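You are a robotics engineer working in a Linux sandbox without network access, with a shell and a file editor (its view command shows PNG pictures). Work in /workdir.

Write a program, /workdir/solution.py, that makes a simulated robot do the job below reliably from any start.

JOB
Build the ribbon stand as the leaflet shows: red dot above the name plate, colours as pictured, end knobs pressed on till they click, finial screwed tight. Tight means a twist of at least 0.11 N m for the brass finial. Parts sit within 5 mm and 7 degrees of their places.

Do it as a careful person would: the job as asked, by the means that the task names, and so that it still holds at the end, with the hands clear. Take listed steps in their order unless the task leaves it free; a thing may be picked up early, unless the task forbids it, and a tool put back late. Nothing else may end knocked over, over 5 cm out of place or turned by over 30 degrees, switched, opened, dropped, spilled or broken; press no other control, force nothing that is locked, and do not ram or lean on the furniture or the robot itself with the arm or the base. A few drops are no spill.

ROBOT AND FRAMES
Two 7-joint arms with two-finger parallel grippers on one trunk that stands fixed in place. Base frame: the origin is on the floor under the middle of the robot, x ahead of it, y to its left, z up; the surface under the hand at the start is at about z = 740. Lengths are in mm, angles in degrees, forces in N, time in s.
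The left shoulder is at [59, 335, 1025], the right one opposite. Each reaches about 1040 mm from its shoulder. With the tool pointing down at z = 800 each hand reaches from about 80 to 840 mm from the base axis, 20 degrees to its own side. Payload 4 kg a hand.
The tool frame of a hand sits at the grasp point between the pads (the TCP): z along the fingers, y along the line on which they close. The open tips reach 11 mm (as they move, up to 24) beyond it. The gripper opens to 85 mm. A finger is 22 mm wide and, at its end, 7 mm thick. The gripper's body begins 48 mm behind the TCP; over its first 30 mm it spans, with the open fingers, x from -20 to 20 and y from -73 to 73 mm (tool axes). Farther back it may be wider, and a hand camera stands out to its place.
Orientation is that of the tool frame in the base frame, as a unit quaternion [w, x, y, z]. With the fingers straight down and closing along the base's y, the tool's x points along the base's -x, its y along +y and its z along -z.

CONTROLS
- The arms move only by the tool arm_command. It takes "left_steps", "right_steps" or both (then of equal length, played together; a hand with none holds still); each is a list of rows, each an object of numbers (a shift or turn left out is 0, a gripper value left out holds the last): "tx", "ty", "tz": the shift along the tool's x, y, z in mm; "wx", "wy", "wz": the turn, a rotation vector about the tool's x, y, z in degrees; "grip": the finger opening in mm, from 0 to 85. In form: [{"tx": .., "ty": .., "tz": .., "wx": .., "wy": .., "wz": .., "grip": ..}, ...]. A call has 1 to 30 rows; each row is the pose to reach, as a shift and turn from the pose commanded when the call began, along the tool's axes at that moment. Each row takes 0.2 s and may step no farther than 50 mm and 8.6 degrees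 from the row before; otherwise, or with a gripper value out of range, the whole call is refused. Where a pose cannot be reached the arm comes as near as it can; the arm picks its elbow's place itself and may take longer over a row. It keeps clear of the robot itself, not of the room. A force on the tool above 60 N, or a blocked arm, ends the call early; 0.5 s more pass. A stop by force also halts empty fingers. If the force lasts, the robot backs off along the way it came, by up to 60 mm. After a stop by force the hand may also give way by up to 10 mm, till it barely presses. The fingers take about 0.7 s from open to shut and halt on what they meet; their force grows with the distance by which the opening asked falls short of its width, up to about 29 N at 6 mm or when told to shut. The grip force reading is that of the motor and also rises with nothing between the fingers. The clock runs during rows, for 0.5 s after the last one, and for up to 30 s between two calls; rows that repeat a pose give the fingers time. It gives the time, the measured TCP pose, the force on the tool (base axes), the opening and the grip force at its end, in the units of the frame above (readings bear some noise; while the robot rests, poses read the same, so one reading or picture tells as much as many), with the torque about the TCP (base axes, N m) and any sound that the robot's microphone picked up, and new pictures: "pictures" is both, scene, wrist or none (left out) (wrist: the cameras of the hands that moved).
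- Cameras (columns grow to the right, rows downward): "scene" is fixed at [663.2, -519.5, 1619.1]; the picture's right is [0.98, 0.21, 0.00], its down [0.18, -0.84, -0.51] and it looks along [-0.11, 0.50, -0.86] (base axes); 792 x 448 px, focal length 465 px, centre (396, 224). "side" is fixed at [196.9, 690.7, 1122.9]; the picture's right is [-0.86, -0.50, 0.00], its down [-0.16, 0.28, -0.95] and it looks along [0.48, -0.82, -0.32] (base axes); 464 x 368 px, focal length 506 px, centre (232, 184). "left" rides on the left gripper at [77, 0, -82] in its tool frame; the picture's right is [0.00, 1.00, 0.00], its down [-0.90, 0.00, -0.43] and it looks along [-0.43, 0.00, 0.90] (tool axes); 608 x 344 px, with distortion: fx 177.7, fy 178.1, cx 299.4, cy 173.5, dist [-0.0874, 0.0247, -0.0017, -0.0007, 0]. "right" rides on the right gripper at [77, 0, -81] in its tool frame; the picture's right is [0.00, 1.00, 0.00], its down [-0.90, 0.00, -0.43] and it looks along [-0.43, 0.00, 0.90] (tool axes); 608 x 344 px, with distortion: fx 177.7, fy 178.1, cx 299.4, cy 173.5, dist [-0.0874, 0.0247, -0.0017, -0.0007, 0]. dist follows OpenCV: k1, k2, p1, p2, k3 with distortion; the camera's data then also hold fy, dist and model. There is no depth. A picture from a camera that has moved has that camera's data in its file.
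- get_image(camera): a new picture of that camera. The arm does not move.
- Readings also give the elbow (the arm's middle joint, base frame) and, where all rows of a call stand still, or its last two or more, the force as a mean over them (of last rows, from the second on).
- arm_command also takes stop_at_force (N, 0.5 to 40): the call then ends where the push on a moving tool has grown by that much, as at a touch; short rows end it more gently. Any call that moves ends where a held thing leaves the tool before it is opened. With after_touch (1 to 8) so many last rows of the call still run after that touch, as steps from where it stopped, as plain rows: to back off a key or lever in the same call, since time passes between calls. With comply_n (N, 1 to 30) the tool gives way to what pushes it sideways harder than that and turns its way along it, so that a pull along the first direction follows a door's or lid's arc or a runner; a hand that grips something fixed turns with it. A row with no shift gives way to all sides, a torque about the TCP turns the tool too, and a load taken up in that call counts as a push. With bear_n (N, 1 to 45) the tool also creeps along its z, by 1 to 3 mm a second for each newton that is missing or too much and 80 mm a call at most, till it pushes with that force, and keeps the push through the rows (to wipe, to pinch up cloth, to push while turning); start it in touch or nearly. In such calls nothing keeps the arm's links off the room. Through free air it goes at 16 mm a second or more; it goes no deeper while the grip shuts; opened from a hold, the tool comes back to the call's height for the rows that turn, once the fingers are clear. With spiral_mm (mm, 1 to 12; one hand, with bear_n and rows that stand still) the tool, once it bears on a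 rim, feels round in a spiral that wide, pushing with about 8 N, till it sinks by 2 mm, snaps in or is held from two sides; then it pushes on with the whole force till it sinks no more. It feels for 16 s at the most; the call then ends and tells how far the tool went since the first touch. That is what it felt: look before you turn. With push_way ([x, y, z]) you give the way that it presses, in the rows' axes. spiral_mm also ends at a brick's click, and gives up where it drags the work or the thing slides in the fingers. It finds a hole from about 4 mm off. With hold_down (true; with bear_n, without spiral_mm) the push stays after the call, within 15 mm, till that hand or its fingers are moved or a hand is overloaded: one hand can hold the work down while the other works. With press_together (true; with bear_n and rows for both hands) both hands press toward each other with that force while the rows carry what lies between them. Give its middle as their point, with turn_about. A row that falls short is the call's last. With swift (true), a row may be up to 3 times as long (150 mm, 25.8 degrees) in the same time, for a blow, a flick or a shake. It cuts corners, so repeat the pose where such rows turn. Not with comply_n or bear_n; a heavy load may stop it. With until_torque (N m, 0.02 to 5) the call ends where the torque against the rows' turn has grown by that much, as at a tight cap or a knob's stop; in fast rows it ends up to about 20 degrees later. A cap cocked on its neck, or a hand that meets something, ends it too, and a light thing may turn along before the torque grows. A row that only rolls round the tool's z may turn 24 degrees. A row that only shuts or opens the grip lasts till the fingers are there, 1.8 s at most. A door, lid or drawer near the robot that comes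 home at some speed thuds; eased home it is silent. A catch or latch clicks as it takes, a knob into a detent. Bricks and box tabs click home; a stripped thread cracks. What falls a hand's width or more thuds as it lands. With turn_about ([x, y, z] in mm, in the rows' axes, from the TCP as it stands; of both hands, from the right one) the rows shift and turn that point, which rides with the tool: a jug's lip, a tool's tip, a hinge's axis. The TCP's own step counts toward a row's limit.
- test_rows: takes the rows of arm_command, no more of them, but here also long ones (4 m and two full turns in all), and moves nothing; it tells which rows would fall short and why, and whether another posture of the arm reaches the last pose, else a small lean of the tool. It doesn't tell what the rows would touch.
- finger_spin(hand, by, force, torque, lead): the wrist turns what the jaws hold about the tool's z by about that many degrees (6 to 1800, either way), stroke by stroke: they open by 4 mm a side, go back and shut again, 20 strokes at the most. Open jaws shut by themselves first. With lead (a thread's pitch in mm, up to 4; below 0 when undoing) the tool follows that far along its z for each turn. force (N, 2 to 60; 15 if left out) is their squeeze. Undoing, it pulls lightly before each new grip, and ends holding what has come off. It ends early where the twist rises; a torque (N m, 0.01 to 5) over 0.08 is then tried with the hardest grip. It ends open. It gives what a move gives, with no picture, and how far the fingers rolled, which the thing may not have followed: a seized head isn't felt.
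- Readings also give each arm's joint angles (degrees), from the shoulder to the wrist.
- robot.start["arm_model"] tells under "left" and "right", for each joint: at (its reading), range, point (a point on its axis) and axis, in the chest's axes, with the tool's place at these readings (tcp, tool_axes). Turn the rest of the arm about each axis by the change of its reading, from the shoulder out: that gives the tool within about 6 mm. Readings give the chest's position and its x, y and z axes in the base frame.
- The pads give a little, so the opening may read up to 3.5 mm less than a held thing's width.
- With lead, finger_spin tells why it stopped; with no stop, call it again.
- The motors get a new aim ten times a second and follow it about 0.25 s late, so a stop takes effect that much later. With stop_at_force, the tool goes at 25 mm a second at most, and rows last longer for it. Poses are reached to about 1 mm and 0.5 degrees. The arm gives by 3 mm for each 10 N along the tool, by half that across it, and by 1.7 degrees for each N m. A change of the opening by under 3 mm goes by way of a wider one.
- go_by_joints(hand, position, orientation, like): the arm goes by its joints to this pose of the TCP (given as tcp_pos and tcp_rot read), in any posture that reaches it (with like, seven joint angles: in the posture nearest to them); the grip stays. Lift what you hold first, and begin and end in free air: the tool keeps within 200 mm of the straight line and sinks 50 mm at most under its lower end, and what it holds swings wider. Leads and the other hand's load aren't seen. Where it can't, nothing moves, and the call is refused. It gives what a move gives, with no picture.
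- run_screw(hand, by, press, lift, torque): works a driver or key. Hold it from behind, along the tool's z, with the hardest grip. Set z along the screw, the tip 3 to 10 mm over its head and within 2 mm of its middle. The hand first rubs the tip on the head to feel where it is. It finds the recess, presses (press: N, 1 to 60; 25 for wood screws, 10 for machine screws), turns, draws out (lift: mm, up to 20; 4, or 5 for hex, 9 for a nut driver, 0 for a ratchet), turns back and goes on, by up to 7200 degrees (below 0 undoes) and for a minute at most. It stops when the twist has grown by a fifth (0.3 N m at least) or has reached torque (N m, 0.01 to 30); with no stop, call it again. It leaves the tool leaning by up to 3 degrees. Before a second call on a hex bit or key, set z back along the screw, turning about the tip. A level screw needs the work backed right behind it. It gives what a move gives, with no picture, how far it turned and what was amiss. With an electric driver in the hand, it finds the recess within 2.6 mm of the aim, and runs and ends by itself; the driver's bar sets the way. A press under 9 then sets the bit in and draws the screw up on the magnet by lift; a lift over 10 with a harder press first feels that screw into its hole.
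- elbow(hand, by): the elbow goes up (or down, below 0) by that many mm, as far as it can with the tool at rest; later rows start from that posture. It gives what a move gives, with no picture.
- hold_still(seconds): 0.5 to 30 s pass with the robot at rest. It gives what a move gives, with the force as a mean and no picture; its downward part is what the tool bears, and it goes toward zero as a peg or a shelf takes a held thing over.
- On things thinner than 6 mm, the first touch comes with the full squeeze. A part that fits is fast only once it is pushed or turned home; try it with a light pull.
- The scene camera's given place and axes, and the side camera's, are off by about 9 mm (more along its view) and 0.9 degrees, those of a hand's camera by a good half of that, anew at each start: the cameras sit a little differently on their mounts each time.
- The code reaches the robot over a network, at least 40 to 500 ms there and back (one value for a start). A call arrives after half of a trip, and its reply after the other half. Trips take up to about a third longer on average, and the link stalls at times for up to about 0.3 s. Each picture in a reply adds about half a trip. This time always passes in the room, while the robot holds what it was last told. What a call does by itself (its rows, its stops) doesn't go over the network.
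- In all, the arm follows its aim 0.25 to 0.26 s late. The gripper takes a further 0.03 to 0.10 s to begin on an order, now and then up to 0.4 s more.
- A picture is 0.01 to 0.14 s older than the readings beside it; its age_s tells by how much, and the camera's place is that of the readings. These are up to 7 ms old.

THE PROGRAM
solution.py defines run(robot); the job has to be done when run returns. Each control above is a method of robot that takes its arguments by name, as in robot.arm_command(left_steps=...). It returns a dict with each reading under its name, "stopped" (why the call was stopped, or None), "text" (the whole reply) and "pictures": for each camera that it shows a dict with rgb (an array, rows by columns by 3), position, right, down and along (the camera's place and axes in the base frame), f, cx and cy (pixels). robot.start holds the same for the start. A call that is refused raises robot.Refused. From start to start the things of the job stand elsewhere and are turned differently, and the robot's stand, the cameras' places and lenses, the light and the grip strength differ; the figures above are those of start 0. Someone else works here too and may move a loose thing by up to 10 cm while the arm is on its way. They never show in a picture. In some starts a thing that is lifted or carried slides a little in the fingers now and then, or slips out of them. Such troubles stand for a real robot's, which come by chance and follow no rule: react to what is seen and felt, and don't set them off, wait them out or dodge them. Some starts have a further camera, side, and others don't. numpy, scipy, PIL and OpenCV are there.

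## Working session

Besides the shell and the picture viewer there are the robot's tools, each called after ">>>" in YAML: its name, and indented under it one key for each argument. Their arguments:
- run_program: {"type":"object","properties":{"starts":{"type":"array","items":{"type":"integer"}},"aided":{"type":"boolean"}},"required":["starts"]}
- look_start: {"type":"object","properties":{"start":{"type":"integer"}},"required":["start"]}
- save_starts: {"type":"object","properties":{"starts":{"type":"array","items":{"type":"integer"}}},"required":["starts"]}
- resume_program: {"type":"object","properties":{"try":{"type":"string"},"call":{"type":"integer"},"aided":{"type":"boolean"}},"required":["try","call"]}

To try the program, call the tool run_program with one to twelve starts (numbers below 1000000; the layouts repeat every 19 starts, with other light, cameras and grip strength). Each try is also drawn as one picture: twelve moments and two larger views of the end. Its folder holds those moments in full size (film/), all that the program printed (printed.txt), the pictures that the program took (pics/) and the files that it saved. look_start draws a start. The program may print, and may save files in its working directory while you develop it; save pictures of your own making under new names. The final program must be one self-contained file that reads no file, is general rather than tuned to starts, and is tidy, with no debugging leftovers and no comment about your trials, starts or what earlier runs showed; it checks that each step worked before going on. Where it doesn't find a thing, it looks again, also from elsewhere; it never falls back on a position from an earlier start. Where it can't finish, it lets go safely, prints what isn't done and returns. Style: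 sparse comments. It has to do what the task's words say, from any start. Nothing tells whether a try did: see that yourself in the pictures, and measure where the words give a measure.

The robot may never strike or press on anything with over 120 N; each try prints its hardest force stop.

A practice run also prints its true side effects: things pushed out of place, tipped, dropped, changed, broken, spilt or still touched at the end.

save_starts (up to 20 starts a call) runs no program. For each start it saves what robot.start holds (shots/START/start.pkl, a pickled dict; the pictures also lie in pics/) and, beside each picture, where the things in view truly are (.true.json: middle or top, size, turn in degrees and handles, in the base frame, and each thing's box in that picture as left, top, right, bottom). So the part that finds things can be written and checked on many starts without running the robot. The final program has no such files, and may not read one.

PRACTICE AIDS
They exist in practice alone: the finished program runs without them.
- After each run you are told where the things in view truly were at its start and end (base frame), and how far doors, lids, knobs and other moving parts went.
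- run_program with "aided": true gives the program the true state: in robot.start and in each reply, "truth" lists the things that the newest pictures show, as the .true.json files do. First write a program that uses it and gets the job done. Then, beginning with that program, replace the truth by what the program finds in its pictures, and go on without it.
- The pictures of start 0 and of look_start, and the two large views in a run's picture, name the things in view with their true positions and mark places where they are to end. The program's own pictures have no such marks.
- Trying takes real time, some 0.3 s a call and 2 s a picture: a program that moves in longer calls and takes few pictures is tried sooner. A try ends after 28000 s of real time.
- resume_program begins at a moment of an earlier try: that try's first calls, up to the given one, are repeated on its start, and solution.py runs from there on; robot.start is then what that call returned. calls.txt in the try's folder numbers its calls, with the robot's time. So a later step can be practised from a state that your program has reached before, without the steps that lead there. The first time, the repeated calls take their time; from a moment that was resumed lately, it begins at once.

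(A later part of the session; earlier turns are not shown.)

>>> run_program:
  starts: [172,173,174,175,176,177,178,179,180,181,182,183]

```text
start 172: the program ran to its end; ended at 1312 s after 504 calls; force stops 0; side effects: none; picture: runs/031_start172/film.png
truly, at the start (base frame, mm): iron foot middle [519.0, 66.0, 761.0], turned 133.0 degrees; wooden post middle [596.0, 388.0, 848.0], turned 37.0 degrees; spool arm middle [441.0, 328.0, 789.0], turned -92.0 degrees; small red ribbon spool middle [465.0, -103.0, 755.0], turned -83.0 degrees; spool arm middle [438.0, 258.0, 789.0], turned -92.0 degrees; small gold ribbon spool middle [626.0, -360.0, 755.0], turned -28.0 degrees; spool arm middle [511.0, 325.0, 789.0], turned -92.0 degrees; small blue ribbon spool middle [426.0, -283.0, 755.0], turned 123.0 degrees; spool arm middle [508.0, 255.0, 789.0], turned -92.0 degrees; small pink ribbon spool middle [343.0, -99.0, 755.0], turned 41.0 degrees; brass finial middle [573.0, -201.0, 758.0], turned 76.0 degrees; end knob middle [393.0, 166.0, 750.0], turned 4.0 degrees; end knob middle [571.0, 257.0, 750.0], turned 49.0 degrees; end knob middle [331.0, 212.0, 750.0], turned 51.0 degrees; end knob middle [610.0, -63.0, 750.0], turned -171.0 degrees; arm holder middle [475.0, 292.0, 755.0], turned -92.0 degrees
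truly, at the end (base frame, mm): iron foot middle [519.0, 63.0, 761.0], turned 90.0 degrees; wooden post middle [519.0, 64.0, 860.0], turned 90.0 degrees; spool arm middle [519.0, 95.0, 933.0], turned -10.0 degrees; small red ribbon spool middle [519.0, 23.0, 818.0], turned -6.0 degrees; spool arm middle [519.0, 32.0, 897.0], turned -179.0 degrees; small gold ribbon spool middle [520.0, 104.0, 854.0], turned -178.0 degrees; spool arm middle [520.0, 95.0, 855.0], turned -170.0 degrees; small blue ribbon spool middle [519.0, 23.0, 896.0], turned 3.0 degrees; spool arm middle [519.0, 32.0, 819.0], turned 180.0 degrees; small pink ribbon spool middle [519.0, 103.0, 932.0], turned 174.0 degrees; brass finial middle [519.0, 64.0, 975.0], turned -179.0 degrees; end knob middle [519.0, -9.0, 896.0], turned 176.0 degrees; end knob middle [519.0, 136.0, 932.0], turned 179.0 degrees; end knob middle [520.0, 136.0, 854.0], turned 140.0 degrees; end knob middle [519.0, -9.0, 818.0], turned -1.0 degrees; arm holder middle [474.0, 293.0, 755.0], turned -92.0 degrees
At the knob for the pink spool: the knob was not between the fingers.
The ribbon stand is built.

start 173: the program ran to its end; ended at 1199 s after 501 calls; force stops 0; side effects: none; picture: runs/031_start173/film.png
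truly, at the start (base frame, mm): iron foot middle [603.0, -36.0, 761.0], turned 91.0 degrees; wooden post middle [575.0, 101.0, 848.0], turned -35.0 degrees; spool arm middle [418.0, 216.0, 789.0], turned -73.0 degrees; small red ribbon spool middle [402.0, -317.0, 755.0], turned -75.0 degrees; spool arm middle [439.0, 149.0, 789.0], turned -73.0 degrees; small gold ribbon spool middle [531.0, -197.0, 755.0], turned 114.0 degrees; spool arm middle [485.0, 237.0, 789.0], turned -73.0 degrees; small blue ribbon spool middle [661.0, -235.0, 755.0], turned -105.0 degrees; spool arm middle [506.0, 170.0, 789.0], turned -73.0 degrees; small pink ribbon spool middle [632.0, -322.0, 755.0], turned 78.0 degrees; brass finial middle [620.0, -161.0, 758.0], turned -152.0 degrees; end knob middle [641.0, 115.0, 750.0], turned -115.0 degrees; end knob middle [439.0, 17.0, 750.0], turned -62.0 degrees; end knob middle [359.0, -52.0, 750.0], turned -121.0 degrees; end knob middle [482.0, -39.0, 750.0], turned 106.0 degrees; arm holder middle [462.0, 193.0, 755.0], turned -73.0 degrees
truly, at the end (base frame, mm): iron foot middle [603.0, -36.0, 761.0], turned 91.0 degrees; wooden post middle [603.0, -36.0, 860.0], turned 91.0 degrees; spool arm middle [603.0, -4.0, 933.0], turned -9.0 degrees; small red ribbon spool middle [603.0, -76.0, 818.0], turned -174.0 degrees; spool arm middle [603.0, -67.0, 897.0], turned -143.0 degrees; small gold ribbon spool middle [603.0, 6.0, 854.0], turned 177.0 degrees; spool arm middle [603.0, -4.0, 855.0], turned -170.0 degrees; small blue ribbon spool middle [603.0, -76.0, 896.0], turned -144.0 degrees; spool arm middle [603.0, -67.0, 819.0], turned -170.0 degrees; small pink ribbon spool middle [603.0, 4.0, 932.0], turned 178.0 degrees;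 brass finial middle [603.0, -36.0, 975.0], turned 179.0 degrees; end knob middle [603.0, 37.0, 932.0], turned -2.0 degrees; end knob middle [603.0, 37.0, 854.0], turned -178.0 degrees; end knob middle [603.0, -108.0, 818.0], turned -1.0 degrees; end knob middle [603.0, -108.0, 896.0], turned 6.0 degrees
At the red spool: the red spool was not between the fingers.
The ribbon stand is built.

start 174: the program ran to its end; ended at 1270 s after 527 calls; force stops 0; side effects: none; picture: runs/031_start174/film.png
truly, at the start (base frame, mm): iron foot middle [525.0, 1.0, 761.0], turned 90.0 degrees; wooden post middle [327.0, 150.0, 848.0], turned 112.0 degrees; spool arm middle [421.0, 228.0, 789.0], turned -82.0 degrees; small red ribbon spool middle [300.0, -245.0, 755.0], turned -86.0 degrees; spool arm middle [430.0, 158.0, 789.0], turned -82.0 degrees; small gold ribbon spool middle [588.0, -513.0, 755.0], turned -171.0 degrees; spool arm middle [490.0, 237.0, 789.0], turned -82.0 degrees; small blue ribbon spool middle [565.0, -270.0, 755.0], turned 87.0 degrees; spool arm middle [499.0, 167.0, 789.0], turned -82.0 degrees; small pink ribbon spool middle [502.0, -431.0, 755.0], turned -156.0 degrees; brass finial middle [421.0, -383.0, 758.0], turned -133.0 degrees; end knob middle [330.0, 83.0, 750.0], turned 42.0 degrees; end knob middle [378.0, 17.0, 750.0], turned -60.0 degrees; end knob middle [371.0, -199.0, 750.0], turned 153.0 degrees; end knob middle [446.0, -210.0, 750.0], turned 130.0 degrees; arm holder middle [460.0, 198.0, 755.0], turned -82.0 degrees
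truly, at the end (base frame, mm): iron foot middle [525.0, 1.0, 761.0], turned 89.0 degrees; wooden post middle [525.0, 1.0, 860.0], turned 89.0 degrees; spool arm middle [526.0, 32.0, 933.0], turned -11.0 degrees; small red ribbon spool middle [525.0, -39.0, 818.0], turned -2.0 degrees; spool arm middle [525.0, -30.0, 897.0], turned 180.0 degrees; small gold ribbon spool middle [526.0, 42.0, 854.0], turned 180.0 degrees; spool arm middle [526.0, 32.0, 855.0], turned -4.0 degrees; small blue ribbon spool middle [525.0, -38.0, 896.0], turned 8.0 degrees; spool arm middle [525.0, -30.0, 819.0], turned 179.0 degrees; small pink ribbon spool middle [525.0, 40.0, 932.0], turned 0.0 degrees; brass finial middle [525.0, 1.0, 975.0], turned 45.0 degrees; end knob middle [526.0, 74.0, 854.0], turned 152.0 degrees; end knob middle [526.0, 74.0, 932.0], turned -180.0 degrees; end knob middle [524.0, -72.0, 818.0], turned 5.0 degrees; end knob middle [525.0, -72.0, 896.0], turned 4.0 degrees
The ribbon stand is built.

start 175: the program ran to its end; ended at 1790 s after 755 calls; force stops 0; side effects: none; picture: runs/031_start175/film.png
truly, at the start (base frame, mm): iron foot middle [580.0, 35.0, 761.0], turned -133.0 degrees; wooden post middle [437.0, 343.0, 848.0], turned -14.0 degrees; spool arm middle [475.0, 245.0, 789.0], turned -95.0 degrees; small red ribbon spool middle [489.0, -400.0, 755.0], turned -107.0 degrees; spool arm middle [469.0, 175.0, 789.0], turned -95.0 degrees; small gold ribbon spool middle [766.0, -283.0, 755.0], turned 85.0 degrees; spool arm middle [545.0, 239.0, 789.0], turned -95.0 degrees; small blue ribbon spool middle [539.0, -257.0, 755.0], turned -155.0 degrees; spool arm middle [539.0, 170.0, 789.0], turned -95.0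 degrees; small pink ribbon spool middle [458.0, -148.0, 755.0], turned 29.0 degrees; brass finial middle [581.0, -122.0, 758.0], turned 126.0 degrees; end knob middle [626.0, 251.0, 750.0], turned -84.0 degrees; end knob middle [376.0, 79.0, 750.0], turned -94.0 degrees; end knob middle [415.0, 2.0, 750.0], turned 154.0 degrees; end knob middle [681.0, -228.0, 750.0], turned 35.0 degrees; arm holder middle [507.0, 207.0, 755.0], turned -95.0 degrees
truly, at the end (base frame, mm): iron foot middle [581.0, 35.0, 761.0], turned -90.0 degrees; wooden post middle [581.0, 35.0, 860.0], turned -90.0 degrees; spool arm middle [581.0, 66.0, 897.0], turned -9.0 degrees; small red ribbon spool middle [581.0, 75.0, 818.0], turned -1.0 degrees; spool arm middle [581.0, 4.0, 933.0], turned -179.0 degrees; small gold ribbon spool middle [581.0, -5.0, 854.0], turned -179.0 degrees; spool arm middle [581.0, 66.0, 819.0], turned -9.0 degrees; small blue ribbon spool middle [580.0, 75.0, 896.0], turned 3.0 degrees; spool arm middle [581.0, 4.0, 855.0], turned -179.0 degrees; small pink ribbon spool middle [581.0, -4.0, 932.0], turned -180.0 degrees; brass finial middle [581.0, 35.0, 975.0], turned 136.0 degrees; end knob middle [581.0, 108.0, 896.0], turned 0.0 degrees; end knob middle [581.0, 108.0, 818.0], turned -176.0 degrees; end knob middle [582.0, -38.0, 854.0], turned -179.0 degrees; end knob middle [582.0, -38.0, 932.0], turned -156.0 degrees
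At the finial: the finial slipped out of the fingers.
At the finial: the left hand has no clear way.
At the gold spool: the gold spool slipped out of the fingers.
At the gold spool: the right hand did not get through (out of reach).
At the knob for the gold spool: the knob slipped out of the fingers.
At the knob for the gold spool: the knob slipped out of the fingers.
At the knob for the gold spool: the knob is not where it was.
The ribbon stand is built.

start 176: the program ran to its end; ended at 1745 s after 608 calls; force stops 0; side effects: none; picture: runs/031_start176/film.png
truly, at the start (base frame, mm): iron foot middle [467.0, -5.0, 761.0], turned -3.0 degrees; wooden post middle [624.0, -1.0, 848.0], turned 158.0 degrees; spool arm middle [306.0, 192.0, 789.0], turned -74.0 degrees; small red ribbon spool middle [440.0, -199.0, 755.0], turned -148.0 degrees; spool arm middle [324.0, 125.0, 789.0], turned -74.0 degrees; small gold ribbon spool middle [573.0, -383.0, 755.0], turned 145.0 degrees; spool arm middle [373.0, 211.0, 789.0], turned -74.0 degrees; small blue ribbon spool middle [529.0, -116.0, 755.0], turned -85.0 degrees; spool arm middle [392.0, 144.0, 789.0], turned -74.0 degrees; small pink ribbon spool middle [363.0, -320.0, 755.0], turned -9.0 degrees; brass finial middle [334.0, -81.0, 758.0], turned -121.0 degrees; end knob middle [462.0, 156.0, 750.0], turned 127.0 degrees; end knob middle [334.0, 43.0, 750.0], turned -73.0 degrees; end knob middle [329.0, -12.0, 750.0], turned -90.0 degrees; end knob middle [404.0, -106.0, 750.0], turned -104.0 degrees; arm holder middle [349.0, 168.0, 755.0], turned -74.0 degrees
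truly, at the end (base frame, mm): iron foot middle [487.0, 14.0, 761.0], turned -90.0 degrees; wooden post middle [487.0, 14.0, 860.0], turned -90.0 degrees; spool arm middle [487.0, 46.0, 897.0], turned -179.0 degrees; small red ribbon spool middle [487.0, 53.0, 818.0], turned 1.0 degrees; spool arm middle [487.0, -17.0, 933.0], turned -180.0 degrees; small gold ribbon spool middle [487.0, -26.0, 854.0], turned 0.0 degrees; spool arm middle [487.0, 46.0, 819.0], turned -178.0 degrees; small blue ribbon spool middle [487.0, 54.0, 896.0], turned 4.0 degrees; spool arm middle [487.0, -17.0, 855.0], turned 179.0 degrees; small pink ribbon spool middle [487.0, -26.0, 932.0], turned -179.0 degrees; brass finial middle [487.0, 14.0, 975.0], turned -149.0 degrees; end knob middle [486.0, 87.0, 896.0], turned -179.0 degrees; end knob middle [488.0, 87.0, 818.0], turned 1.0 degrees; end knob middle [487.0, -58.0, 932.0], turned -2.0 degrees; end knob middle [486.0, -59.0, 854.0], turned -4.0 degrees
At the finial: the finial slipped out of the fingers.
At the knob for the red spool: the knob did not stay on.
The ribbon stand is built.

start 177: the program ran to its end; ended at 1220 s after 501 calls; force stops 0; side effects: none; picture: runs/031_start177/film.png
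truly, at the start (base frame, mm): iron foot middle [467.0, 35.0, 761.0], turned 1.0 degrees; wooden post middle [539.0, 374.0, 848.0], turned 86.0 degrees; spool arm middle [381.0, 321.0, 789.0], turned -85.0 degrees; small red ribbon spool middle [448.0, -204.0, 755.0], turned 101.0 degrees; spool arm middle [387.0, 252.0, 789.0], turned -85.0 degrees; small gold ribbon spool middle [619.0, -21.0, 755.0], turned -74.0 degrees; spool arm middle [450.0, 328.0, 789.0], turned -85.0 degrees; small blue ribbon spool middle [652.0, -166.0, 755.0], turned -142.0 degrees; spool arm middle [457.0, 258.0, 789.0], turned -85.0 degrees; small pink ribbon spool middle [586.0, -342.0, 755.0], turned -142.0 degrees; brass finial middle [478.0, -120.0, 758.0], turned -97.0 degrees; end knob middle [392.0, 410.0, 750.0], turned -165.0 degrees; end knob middle [623.0, 209.0, 750.0], turned -100.0 degrees; end knob middle [459.0, 126.0, 750.0], turned -87.0 degrees; end knob middle [528.0, -116.0, 750.0], turned -179.0 degrees; arm holder middle [419.0, 290.0, 755.0], turned -85.0 degrees
truly, at the end (base frame, mm): iron foot middle [492.0, 1.0, 761.0], turned 90.0 degrees; wooden post middle [492.0, 2.0, 860.0], turned 90.0 degrees; spool arm middle [492.0, 33.0, 933.0], turned -170.0 degrees; small red ribbon spool middle [492.0, -38.0, 818.0], turned 174.0 degrees; spool arm middle [492.0, -29.0, 897.0], turned -180.0 degrees; small gold ribbon spool middle [492.0, 41.0, 854.0], turned -177.0 degrees; spool arm middle [492.0, 33.0, 855.0], turned -10.0 degrees; small blue ribbon spool middle [492.0, -39.0, 896.0], turned -3.0 degrees; spool arm middle [492.0, -30.0, 819.0], turned -10.0 degrees; small pink ribbon spool middle [492.0, 43.0, 932.0], turned 0.0 degrees; brass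 finial middle [492.0, 2.0, 975.0], turned -156.0 degrees; end knob middle [492.0, 74.0, 854.0], turned 0.0 degrees; end knob middle [492.0, 74.0, 932.0], turned -4.0 degrees; end knob middle [492.0, -71.0, 896.0], turned 176.0 degrees; end knob middle [492.0, -71.0, 818.0], turned 0.0 degrees; arm holder middle [418.0, 290.0, 755.0], turned -85.0 degrees
At the foot: the foot is not where it was.
The ribbon stand is built.

start 178: the program ran to its end; ended at 1157 s after 478 calls; force stops 0; side effects: none; picture: runs/031_start178/film.png
truly, at the start (base frame, mm): iron foot middle [581.0, 153.0, 761.0], turned -84.0 degrees; wooden post middle [404.0, 46.0, 848.0], turned 121.0 degrees; spool arm middle [392.0, 313.0, 789.0], turned -81.0 degrees; small red ribbon spool middle [516.0, -383.0, 755.0], turned -61.0 degrees; spool arm middle [404.0, 244.0, 789.0], turned -81.0 degrees; small gold ribbon spool middle [619.0, -367.0, 755.0], turned 44.0 degrees; spool arm middle [461.0, 324.0, 789.0], turned -81.0 degrees; small blue ribbon spool middle [469.0, -252.0, 755.0], turned -14.0 degrees; spool arm middle [473.0, 255.0, 789.0], turned -81.0 degrees; small pink ribbon spool middle [516.0, -32.0, 755.0], turned -79.0 degrees; brass finial middle [601.0, -239.0, 758.0], turned 148.0 degrees; end knob middle [498.0, 399.0, 750.0], turned 67.0 degrees; end knob middle [337.0, 99.0, 750.0], turned -116.0 degrees; end knob middle [295.0, 45.0, 750.0], turned -23.0 degrees; end knob middle [287.0, -93.0, 750.0], turned -128.0 degrees; arm holder middle [433.0, 284.0, 755.0], turned -81.0 degrees
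truly, at the end (base frame, mm): iron foot middle [581.0, 112.0, 761.0], turned -90.0 degrees; wooden post middle [581.0, 112.0, 860.0], turned -90.0 degrees; spool arm middle [581.0, 143.0, 897.0], turned -11.0 degrees; small red ribbon spool middle [581.0, 152.0, 818.0], turned -175.0 degrees; spool arm middle [581.0, 81.0, 933.0], turned 180.0 degrees; small gold ribbon spool middle [581.0, 72.0, 854.0], turned 173.0 degrees; spool arm middle [581.0, 143.0, 819.0], turned -11.0 degrees; small blue ribbon spool middle [581.0, 151.0, 896.0], turned 179.0 degrees; spool arm middle [581.0, 81.0, 855.0], turned -171.0 degrees; small pink ribbon spool middle [580.0, 71.0, 932.0], turned -31.0 degrees; brass finial middle [581.0, 112.0, 975.0], turned 148.0 degrees; end knob middle [582.0, 185.0, 818.0], turned 177.0 degrees; end knob middle [582.0, 185.0, 896.0], turned -175.0 degrees; end knob middle [580.0, 39.0, 932.0], turned -175.0 degrees; end knob middle [580.0, 39.0, 854.0], turned -1.0 degrees; arm holder middle [432.0, 284.0, 755.0], turned -81.0 degrees
The ribbon stand is built.

start 179: the program ran to its end; ended at 1441 s after 514 calls; force stops 0; side effects: none; picture: runs/031_start179/film.png
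truly, at the start (base frame, mm): iron foot middle [432.0, -142.0, 761.0], turned 80.0 degrees; wooden post middle [357.0, 140.0, 848.0], turned 30.0 degrees; spool arm middle [455.0, 316.0, 789.0], turned -57.0 degrees; small red ribbon spool middle [561.0, -117.0, 755.0], turned 152.0 degrees; spool arm middle [493.0, 257.0, 789.0], turned -57.0 degrees; small gold ribbon spool middle [598.0, -344.0, 755.0], turned -174.0 degrees; spool arm middle [514.0, 354.0, 789.0], turned -57.0 degrees; small blue ribbon spool middle [590.0, -11.0, 755.0], turned 100.0 degrees; spool arm middle [552.0, 296.0, 789.0], turned -57.0 degrees; small pink ribbon spool middle [387.0, -340.0, 755.0], turned 147.0 degrees; brass finial middle [547.0, -258.0, 758.0], turned -102.0 degrees; end knob middle [361.0, 200.0, 750.0], turned 84.0 degrees; end knob middle [542.0, 63.0, 750.0], turned 25.0 degrees; end knob middle [491.0, 128.0, 750.0], turned -69.0 degrees; end knob middle [430.0, 8.0, 750.0], turned 95.0 degrees; arm holder middle [504.0, 306.0, 755.0], turned -57.0 degrees
truly, at the end (base frame, mm): iron foot middle [432.0, -142.0, 761.0], turned 80.0 degrees; wooden post middle [432.0, -142.0, 860.0], turned 80.0 degrees; spool arm middle [438.0, -111.0, 933.0], turned -178.0 degrees; small red ribbon spool middle [425.0, -182.0, 818.0], turned 72.0 degrees; spool arm middle [427.0, -173.0, 897.0], turned -20.0 degrees; small gold ribbon spool middle [439.0, -100.0, 854.0], turned -9.0 degrees; spool arm middle [437.0, -111.0, 855.0], turned -19.0 degrees; small blue ribbon spool middle [425.0, -181.0, 896.0], turned 146.0 degrees; spool arm middle [427.0, -173.0, 819.0], turned 180.0 degrees; small pink ribbon spool middle [439.0, -103.0, 932.0], turned 31.0 degrees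; brass finial middle [432.0, -142.0, 975.0], turned 24.0 degrees; end knob middle [444.0, -70.0, 854.0], turned -5.0 degrees; end knob middle [419.0, -214.0, 896.0], turned 171.0 degrees; end knob middle [445.0, -70.0, 932.0], turned 175.0 degrees; end knob middle [419.0, -214.0, 818.0], turned -12.0 degrees; arm holder middle [502.0, 306.0, 755.0], turned -57.0 degrees
The ribbon stand is built.

start 180: the program ran to its end; ended at 1281 s after 515 calls; force stops 0; side effects: none; picture: runs/031_start180/film.png
truly, at the start (base frame, mm): iron foot middle [562.0, 80.0, 761.0], turned -103.0 degrees; wooden post middle [417.0, 177.0, 848.0], turned -131.0 degrees; spool arm middle [500.0, 324.0, 789.0], turned -99.0 degrees; small red ribbon spool middle [406.0, -84.0, 755.0], turned 161.0 degrees; spool arm middle [489.0, 255.0, 789.0], turned -99.0 degrees; small gold ribbon spool middle [611.0, -119.0, 755.0], turned 173.0 degrees; spool arm middle [569.0, 313.0, 789.0], turned -99.0 degrees; small blue ribbon spool middle [382.0, -191.0, 755.0], turned -138.0 degrees; spool arm middle [558.0, 244.0, 789.0], turned -99.0 degrees; small pink ribbon spool middle [702.0, -300.0, 755.0], turned -43.0 degrees; brass finial middle [547.0, -247.0, 758.0], turned 170.0 degrees; end knob middle [649.0, 251.0, 750.0], turned 22.0 degrees; end knob middle [380.0, -7.0, 750.0], turned 43.0 degrees; end knob middle [611.0, -50.0, 750.0], turned -49.0 degrees; end knob middle [517.0, -102.0, 750.0], turned -143.0 degrees; arm holder middle [529.0, 284.0, 755.0], turned -99.0 degrees
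truly, at the end (base frame, mm): iron foot middle [563.0, 80.0, 761.0], turned -103.0 degrees; wooden post middle [563.0, 80.0, 860.0], turned -103.0 degrees; spool arm middle [570.0, 111.0, 897.0], turned -16.0 degrees; small red ribbon spool middle [572.0, 120.0, 818.0], turned -13.0 degrees; spool arm middle [556.0, 50.0, 933.0], turned 169.0 degrees; small gold ribbon spool middle [554.0, 41.0, 854.0], turned -13.0 degrees; spool arm middle [570.0, 111.0, 819.0], turned -16.0 degrees; small blue ribbon spool middle [572.0, 119.0, 896.0], turned -19.0 degrees; spool arm middle [556.0, 50.0, 855.0], turned 169.0 degrees; small pink ribbon spool middle [554.0, 41.0, 932.0], turned 168.0 degrees; brass finial middle [563.0, 80.0, 975.0], turned 112.0 degrees; end knob middle [579.0, 151.0, 818.0], turned 165.0 degrees; end knob middle [579.0, 151.0, 896.0], turned 160.0 degrees; end knob middle [547.0, 9.0, 932.0], turned 170.0 degrees; end knob middle [547.0, 9.0, 854.0], turned -14.0 degrees; arm holder middle [529.0, 285.0, 755.0], turned -100.0 degrees
At the knob for the red spool: the knob was not between the fingers.
The ribbon stand is built.

start 181: the program ran to its end; ended at 1148 s after 473 calls; force stops 0; side effects: none; picture: runs/031_start181/film.png
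truly, at the start (base frame, mm): iron foot middle [546.0, 26.0, 761.0], turned 129.0 degrees; wooden post middle [399.0, 291.0, 848.0], turned -157.0 degrees; spool arm middle [501.0, 319.0, 789.0], turned -71.0 degrees; small red ribbon spool middle [464.0, -229.0, 755.0], turned 98.0 degrees; spool arm middle [524.0, 252.0, 789.0], turned -71.0 degrees; small gold ribbon spool middle [632.0, -145.0, 755.0], turned -7.0 degrees; spool arm middle [568.0, 341.0, 789.0], turned -71.0 degrees; small blue ribbon spool middle [480.0, -136.0, 755.0], turned 120.0 degrees; spool arm middle [590.0, 275.0, 789.0], turned -71.0 degrees; small pink ribbon spool middle [368.0, -333.0, 755.0], turned -31.0 degrees; brass finial middle [639.0, -236.0, 758.0], turned -10.0 degrees; end knob middle [566.0, 176.0, 750.0], turned 74.0 degrees; end knob middle [351.0, -30.0, 750.0], turned -34.0 degrees; end knob middle [391.0, 61.0, 750.0], turned -80.0 degrees; end knob middle [621.0, -335.0, 750.0], turned 72.0 degrees; arm holder middle [546.0, 297.0, 755.0], turned -71.0 degrees
truly, at the end (base frame, mm): iron foot middle [546.0, 26.0, 761.0], turned 90.0 degrees; wooden post middle [546.0, 26.0, 860.0], turned 90.0 degrees; spool arm middle [547.0, 57.0, 933.0], turned -11.0 degrees; small red ribbon spool middle [546.0, -15.0, 818.0], turned 97.0 degrees; spool arm middle [546.0, -5.0, 897.0], turned -171.0 degrees; small gold ribbon spool middle [547.0, 66.0, 854.0], turned 179.0 degrees; spool arm middle [546.0, 57.0, 855.0], turned -10.0 degrees; small blue ribbon spool middle [546.0, -14.0, 896.0], turned 6.0 degrees; spool arm middle [546.0, -5.0, 819.0], turned -180.0 degrees; small pink ribbon spool middle [547.0, 66.0, 932.0], turned 179.0 degrees; brass finial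 middle [546.0, 26.0, 975.0], turned 34.0 degrees; end knob middle [547.0, 99.0, 854.0], turned 176.0 degrees; end knob middle [546.0, -47.0, 896.0], turned -176.0 degrees; end knob middle [547.0, 99.0, 932.0], turned -178.0 degrees; end knob middle [546.0, -47.0, 818.0], turned 9.0 degrees; arm holder middle [546.0, 297.0, 755.0], turned -71.0 degrees
The ribbon stand is built.

start 182: the program ran to its end; ended at 1231 s after 463 calls; force stops 0; side effects: none; picture: runs/031_start182/film.png
truly, at the start (base frame, mm): iron foot middle [530.0, 13.0, 761.0], turned 96.0 degrees; wooden post middle [542.0, 184.0, 848.0], turned -51.0 degrees; spool arm middle [332.0, 109.0, 789.0], turned -88.0 degrees; small red ribbon spool middle [639.0, -401.0, 755.0], turned 171.0 degrees; spool arm middle [334.0, 39.0, 789.0], turned -88.0 degrees; small gold ribbon spool middle [400.0, -150.0, 755.0], turned -12.0 degrees; spool arm middle [402.0, 111.0, 789.0], turned -88.0 degrees; small blue ribbon spool middle [527.0, -231.0, 755.0], turned -4.0 degrees; spool arm middle [404.0, 41.0, 789.0], turned -88.0 degrees; small pink ribbon spool middle [524.0, -383.0, 755.0], turned -120.0 degrees; brass finial middle [314.0, -366.0, 758.0], turned 15.0 degrees; end knob middle [245.0, 102.0, 750.0], turned -6.0 degrees; end knob middle [425.0, -65.0, 750.0], turned 81.0 degrees; end knob middle [278.0, -159.0, 750.0], turned -126.0 degrees; end knob middle [368.0, -226.0, 750.0], turned 162.0 degrees; ribbon stand leaflet middle [733.0, -126.0, 873.0], turned -96.0 degrees
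truly, at the end (base frame, mm): iron foot middle [530.0, 13.0, 761.0], turned 96.0 degrees; wooden post middle [529.0, 13.0, 860.0], turned 96.0 degrees; spool arm middle [526.0, 44.0, 933.0], turned -174.0 degrees; small red ribbon spool middle [533.0, -26.0, 818.0], turned 6.0 degrees; spool arm middle [532.0, -18.0, 897.0], turned 5.0 degrees; small gold ribbon spool middle [525.0, 53.0, 854.0], turned -175.0 degrees; spool arm middle [526.0, 44.0, 855.0], turned -165.0 degrees; small blue ribbon spool middle [533.0, -26.0, 896.0], turned -174.0 degrees; spool arm middle [532.0, -18.0, 819.0], turned -4.0 degrees; small pink ribbon spool middle [525.0, 55.0, 932.0], turned 5.0 degrees; brass finial middle [529.0, 13.0, 975.0], turned 5.0 degrees; end knob middle [522.0, 85.0, 854.0], turned 166.0 degrees; end knob middle [522.0, 85.0, 932.0], turned -174.0 degrees; end knob middle [537.0, -59.0, 896.0], turned 6.0 degrees; end knob middle [536.0, -59.0, 818.0], turned 8.0 degrees
The ribbon stand is built.

start 183: the program ran to its end; ended at 1339 s after 513 calls; force stops 0; side effects: none; picture: runs/031_start183/film.png
truly, at the start (base frame, mm): iron foot middle [440.0, 117.0, 761.0], turned -88.0 degrees; wooden post middle [660.0, 353.0, 848.0], turned -33.0 degrees; spool arm middle [343.0, 366.0, 789.0], turned -76.0 degrees; small red ribbon spool middle [693.0, -281.0, 755.0], turned -52.0 degrees; spool arm middle [360.0, 299.0, 789.0], turned -76.0 degrees; small gold ribbon spool middle [510.0, -203.0, 755.0], turned 117.0 degrees; spool arm middle [411.0, 384.0, 789.0], turned -76.0 degrees; small blue ribbon spool middle [611.0, 163.0, 755.0], turned -133.0 degrees; spool arm middle [428.0, 316.0, 789.0], turned -76.0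 degrees; small pink ribbon spool middle [419.0, -196.0, 755.0], turned -120.0 degrees; brass finial middle [512.0, -34.0, 758.0], turned -48.0 degrees; end knob middle [325.0, 151.0, 750.0], turned 151.0 degrees; end knob middle [337.0, 97.0, 750.0], turned -97.0 degrees; end knob middle [408.0, -69.0, 750.0], turned -60.0 degrees; end knob middle [531.0, -101.0, 750.0], turned 101.0 degrees; arm holder middle [385.0, 341.0, 755.0], turned -76.0 degrees
truly, at the end (base frame, mm): iron foot middle [440.0, 117.0, 761.0], turned -88.0 degrees; wooden post middle [440.0, 117.0, 860.0], turned -88.0 degrees; spool arm middle [440.0, 148.0, 897.0], turned -9.0 degrees; small red ribbon spool middle [440.0, 157.0, 818.0], turned -5.0 degrees; spool arm middle [441.0, 86.0, 933.0], turned -179.0 degrees; small gold ribbon spool middle [442.0, 78.0, 854.0], turned 176.0 degrees; spool arm middle [440.0, 149.0, 819.0], turned -9.0 degrees; small blue ribbon spool middle [440.0, 158.0, 896.0], turned -1.0 degrees; spool arm middle [441.0, 86.0, 855.0], turned -178.0 degrees; small pink ribbon spool middle [441.0, 79.0, 932.0], turned 0.0 degrees; brass finial middle [440.0, 117.0, 975.0], turned -15.0 degrees; end knob middle [439.0, 190.0, 818.0], turned 1.0 degrees; end knob middle [439.0, 190.0, 896.0], turned -174.0 degrees; end knob middle [443.0, 45.0, 854.0], turned -5.0 degrees; end knob middle [442.0, 45.0, 932.0], turned 160.0 degrees; arm holder middle [384.0, 342.0, 755.0], turned -76.0 degrees
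At the knob for the red spool: the knob is not where it was.
The ribbon stand is built.
```

View /workdir/runs/031_start175/film.png

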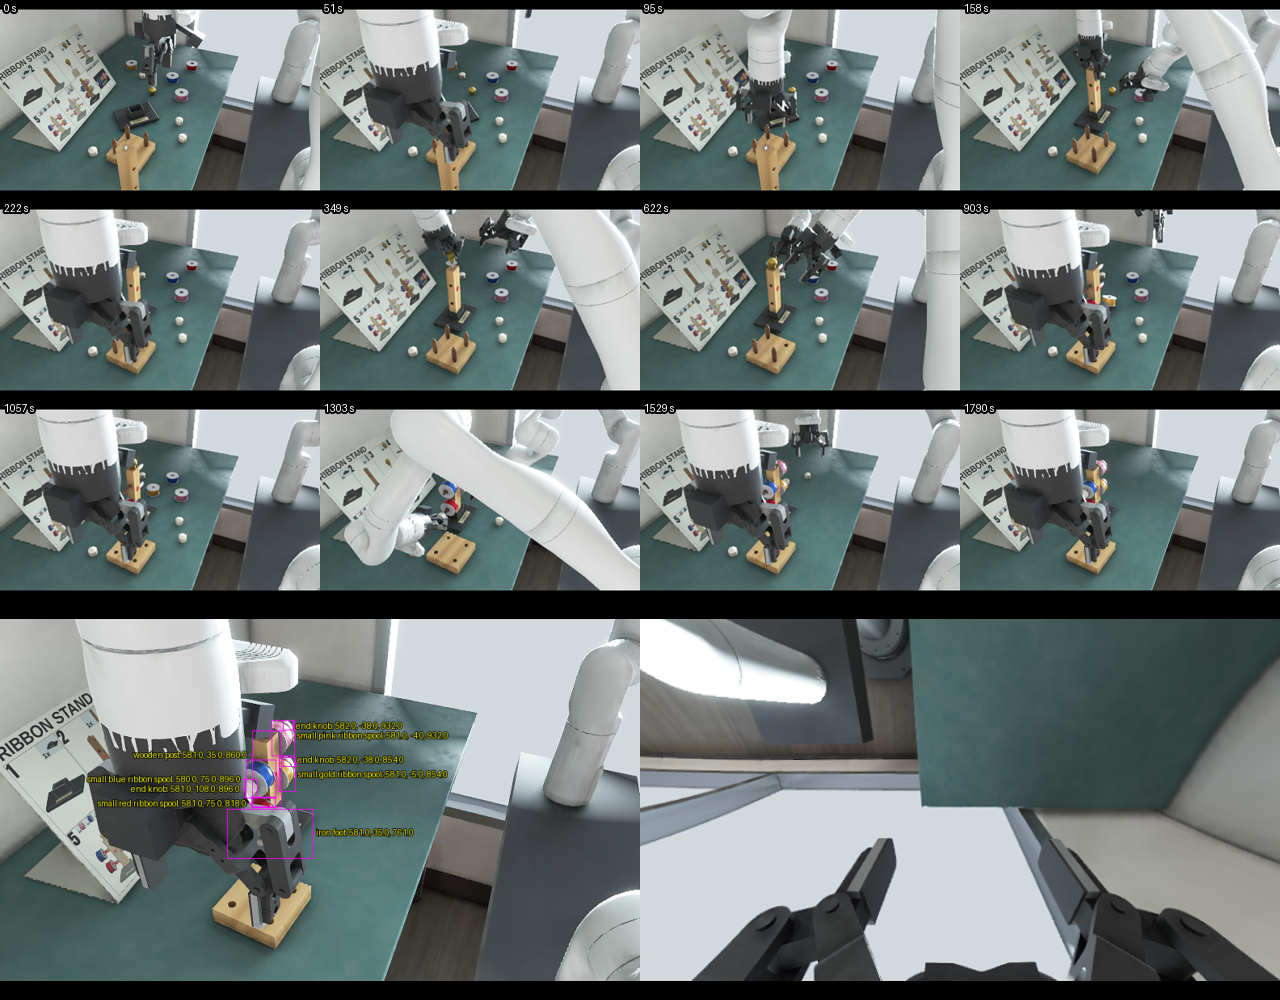

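```bash
cd /workdir && ls runs/031_start175 | head; grep -n -i "finger_spin" runs/031_start175/calls.txt | cut -c1-400 | head; grep -c -i click runs/031_start175/calls.txt; sed -n 100,104p runs/031_start175/calls.txt | cut -c1-300
```

```text
calls.txt
film
film.png
pics
printed.txt
solution.py
183:183 429.4 s finger_spin
184:184 490.4 s finger_spin
185:185 558.1 s finger_spin
0
100 201.6 s get_image
101 204.3 s arm_command
102 207.5 s arm_command
103 209.5 s arm_command
104 209.7 s get_image
```

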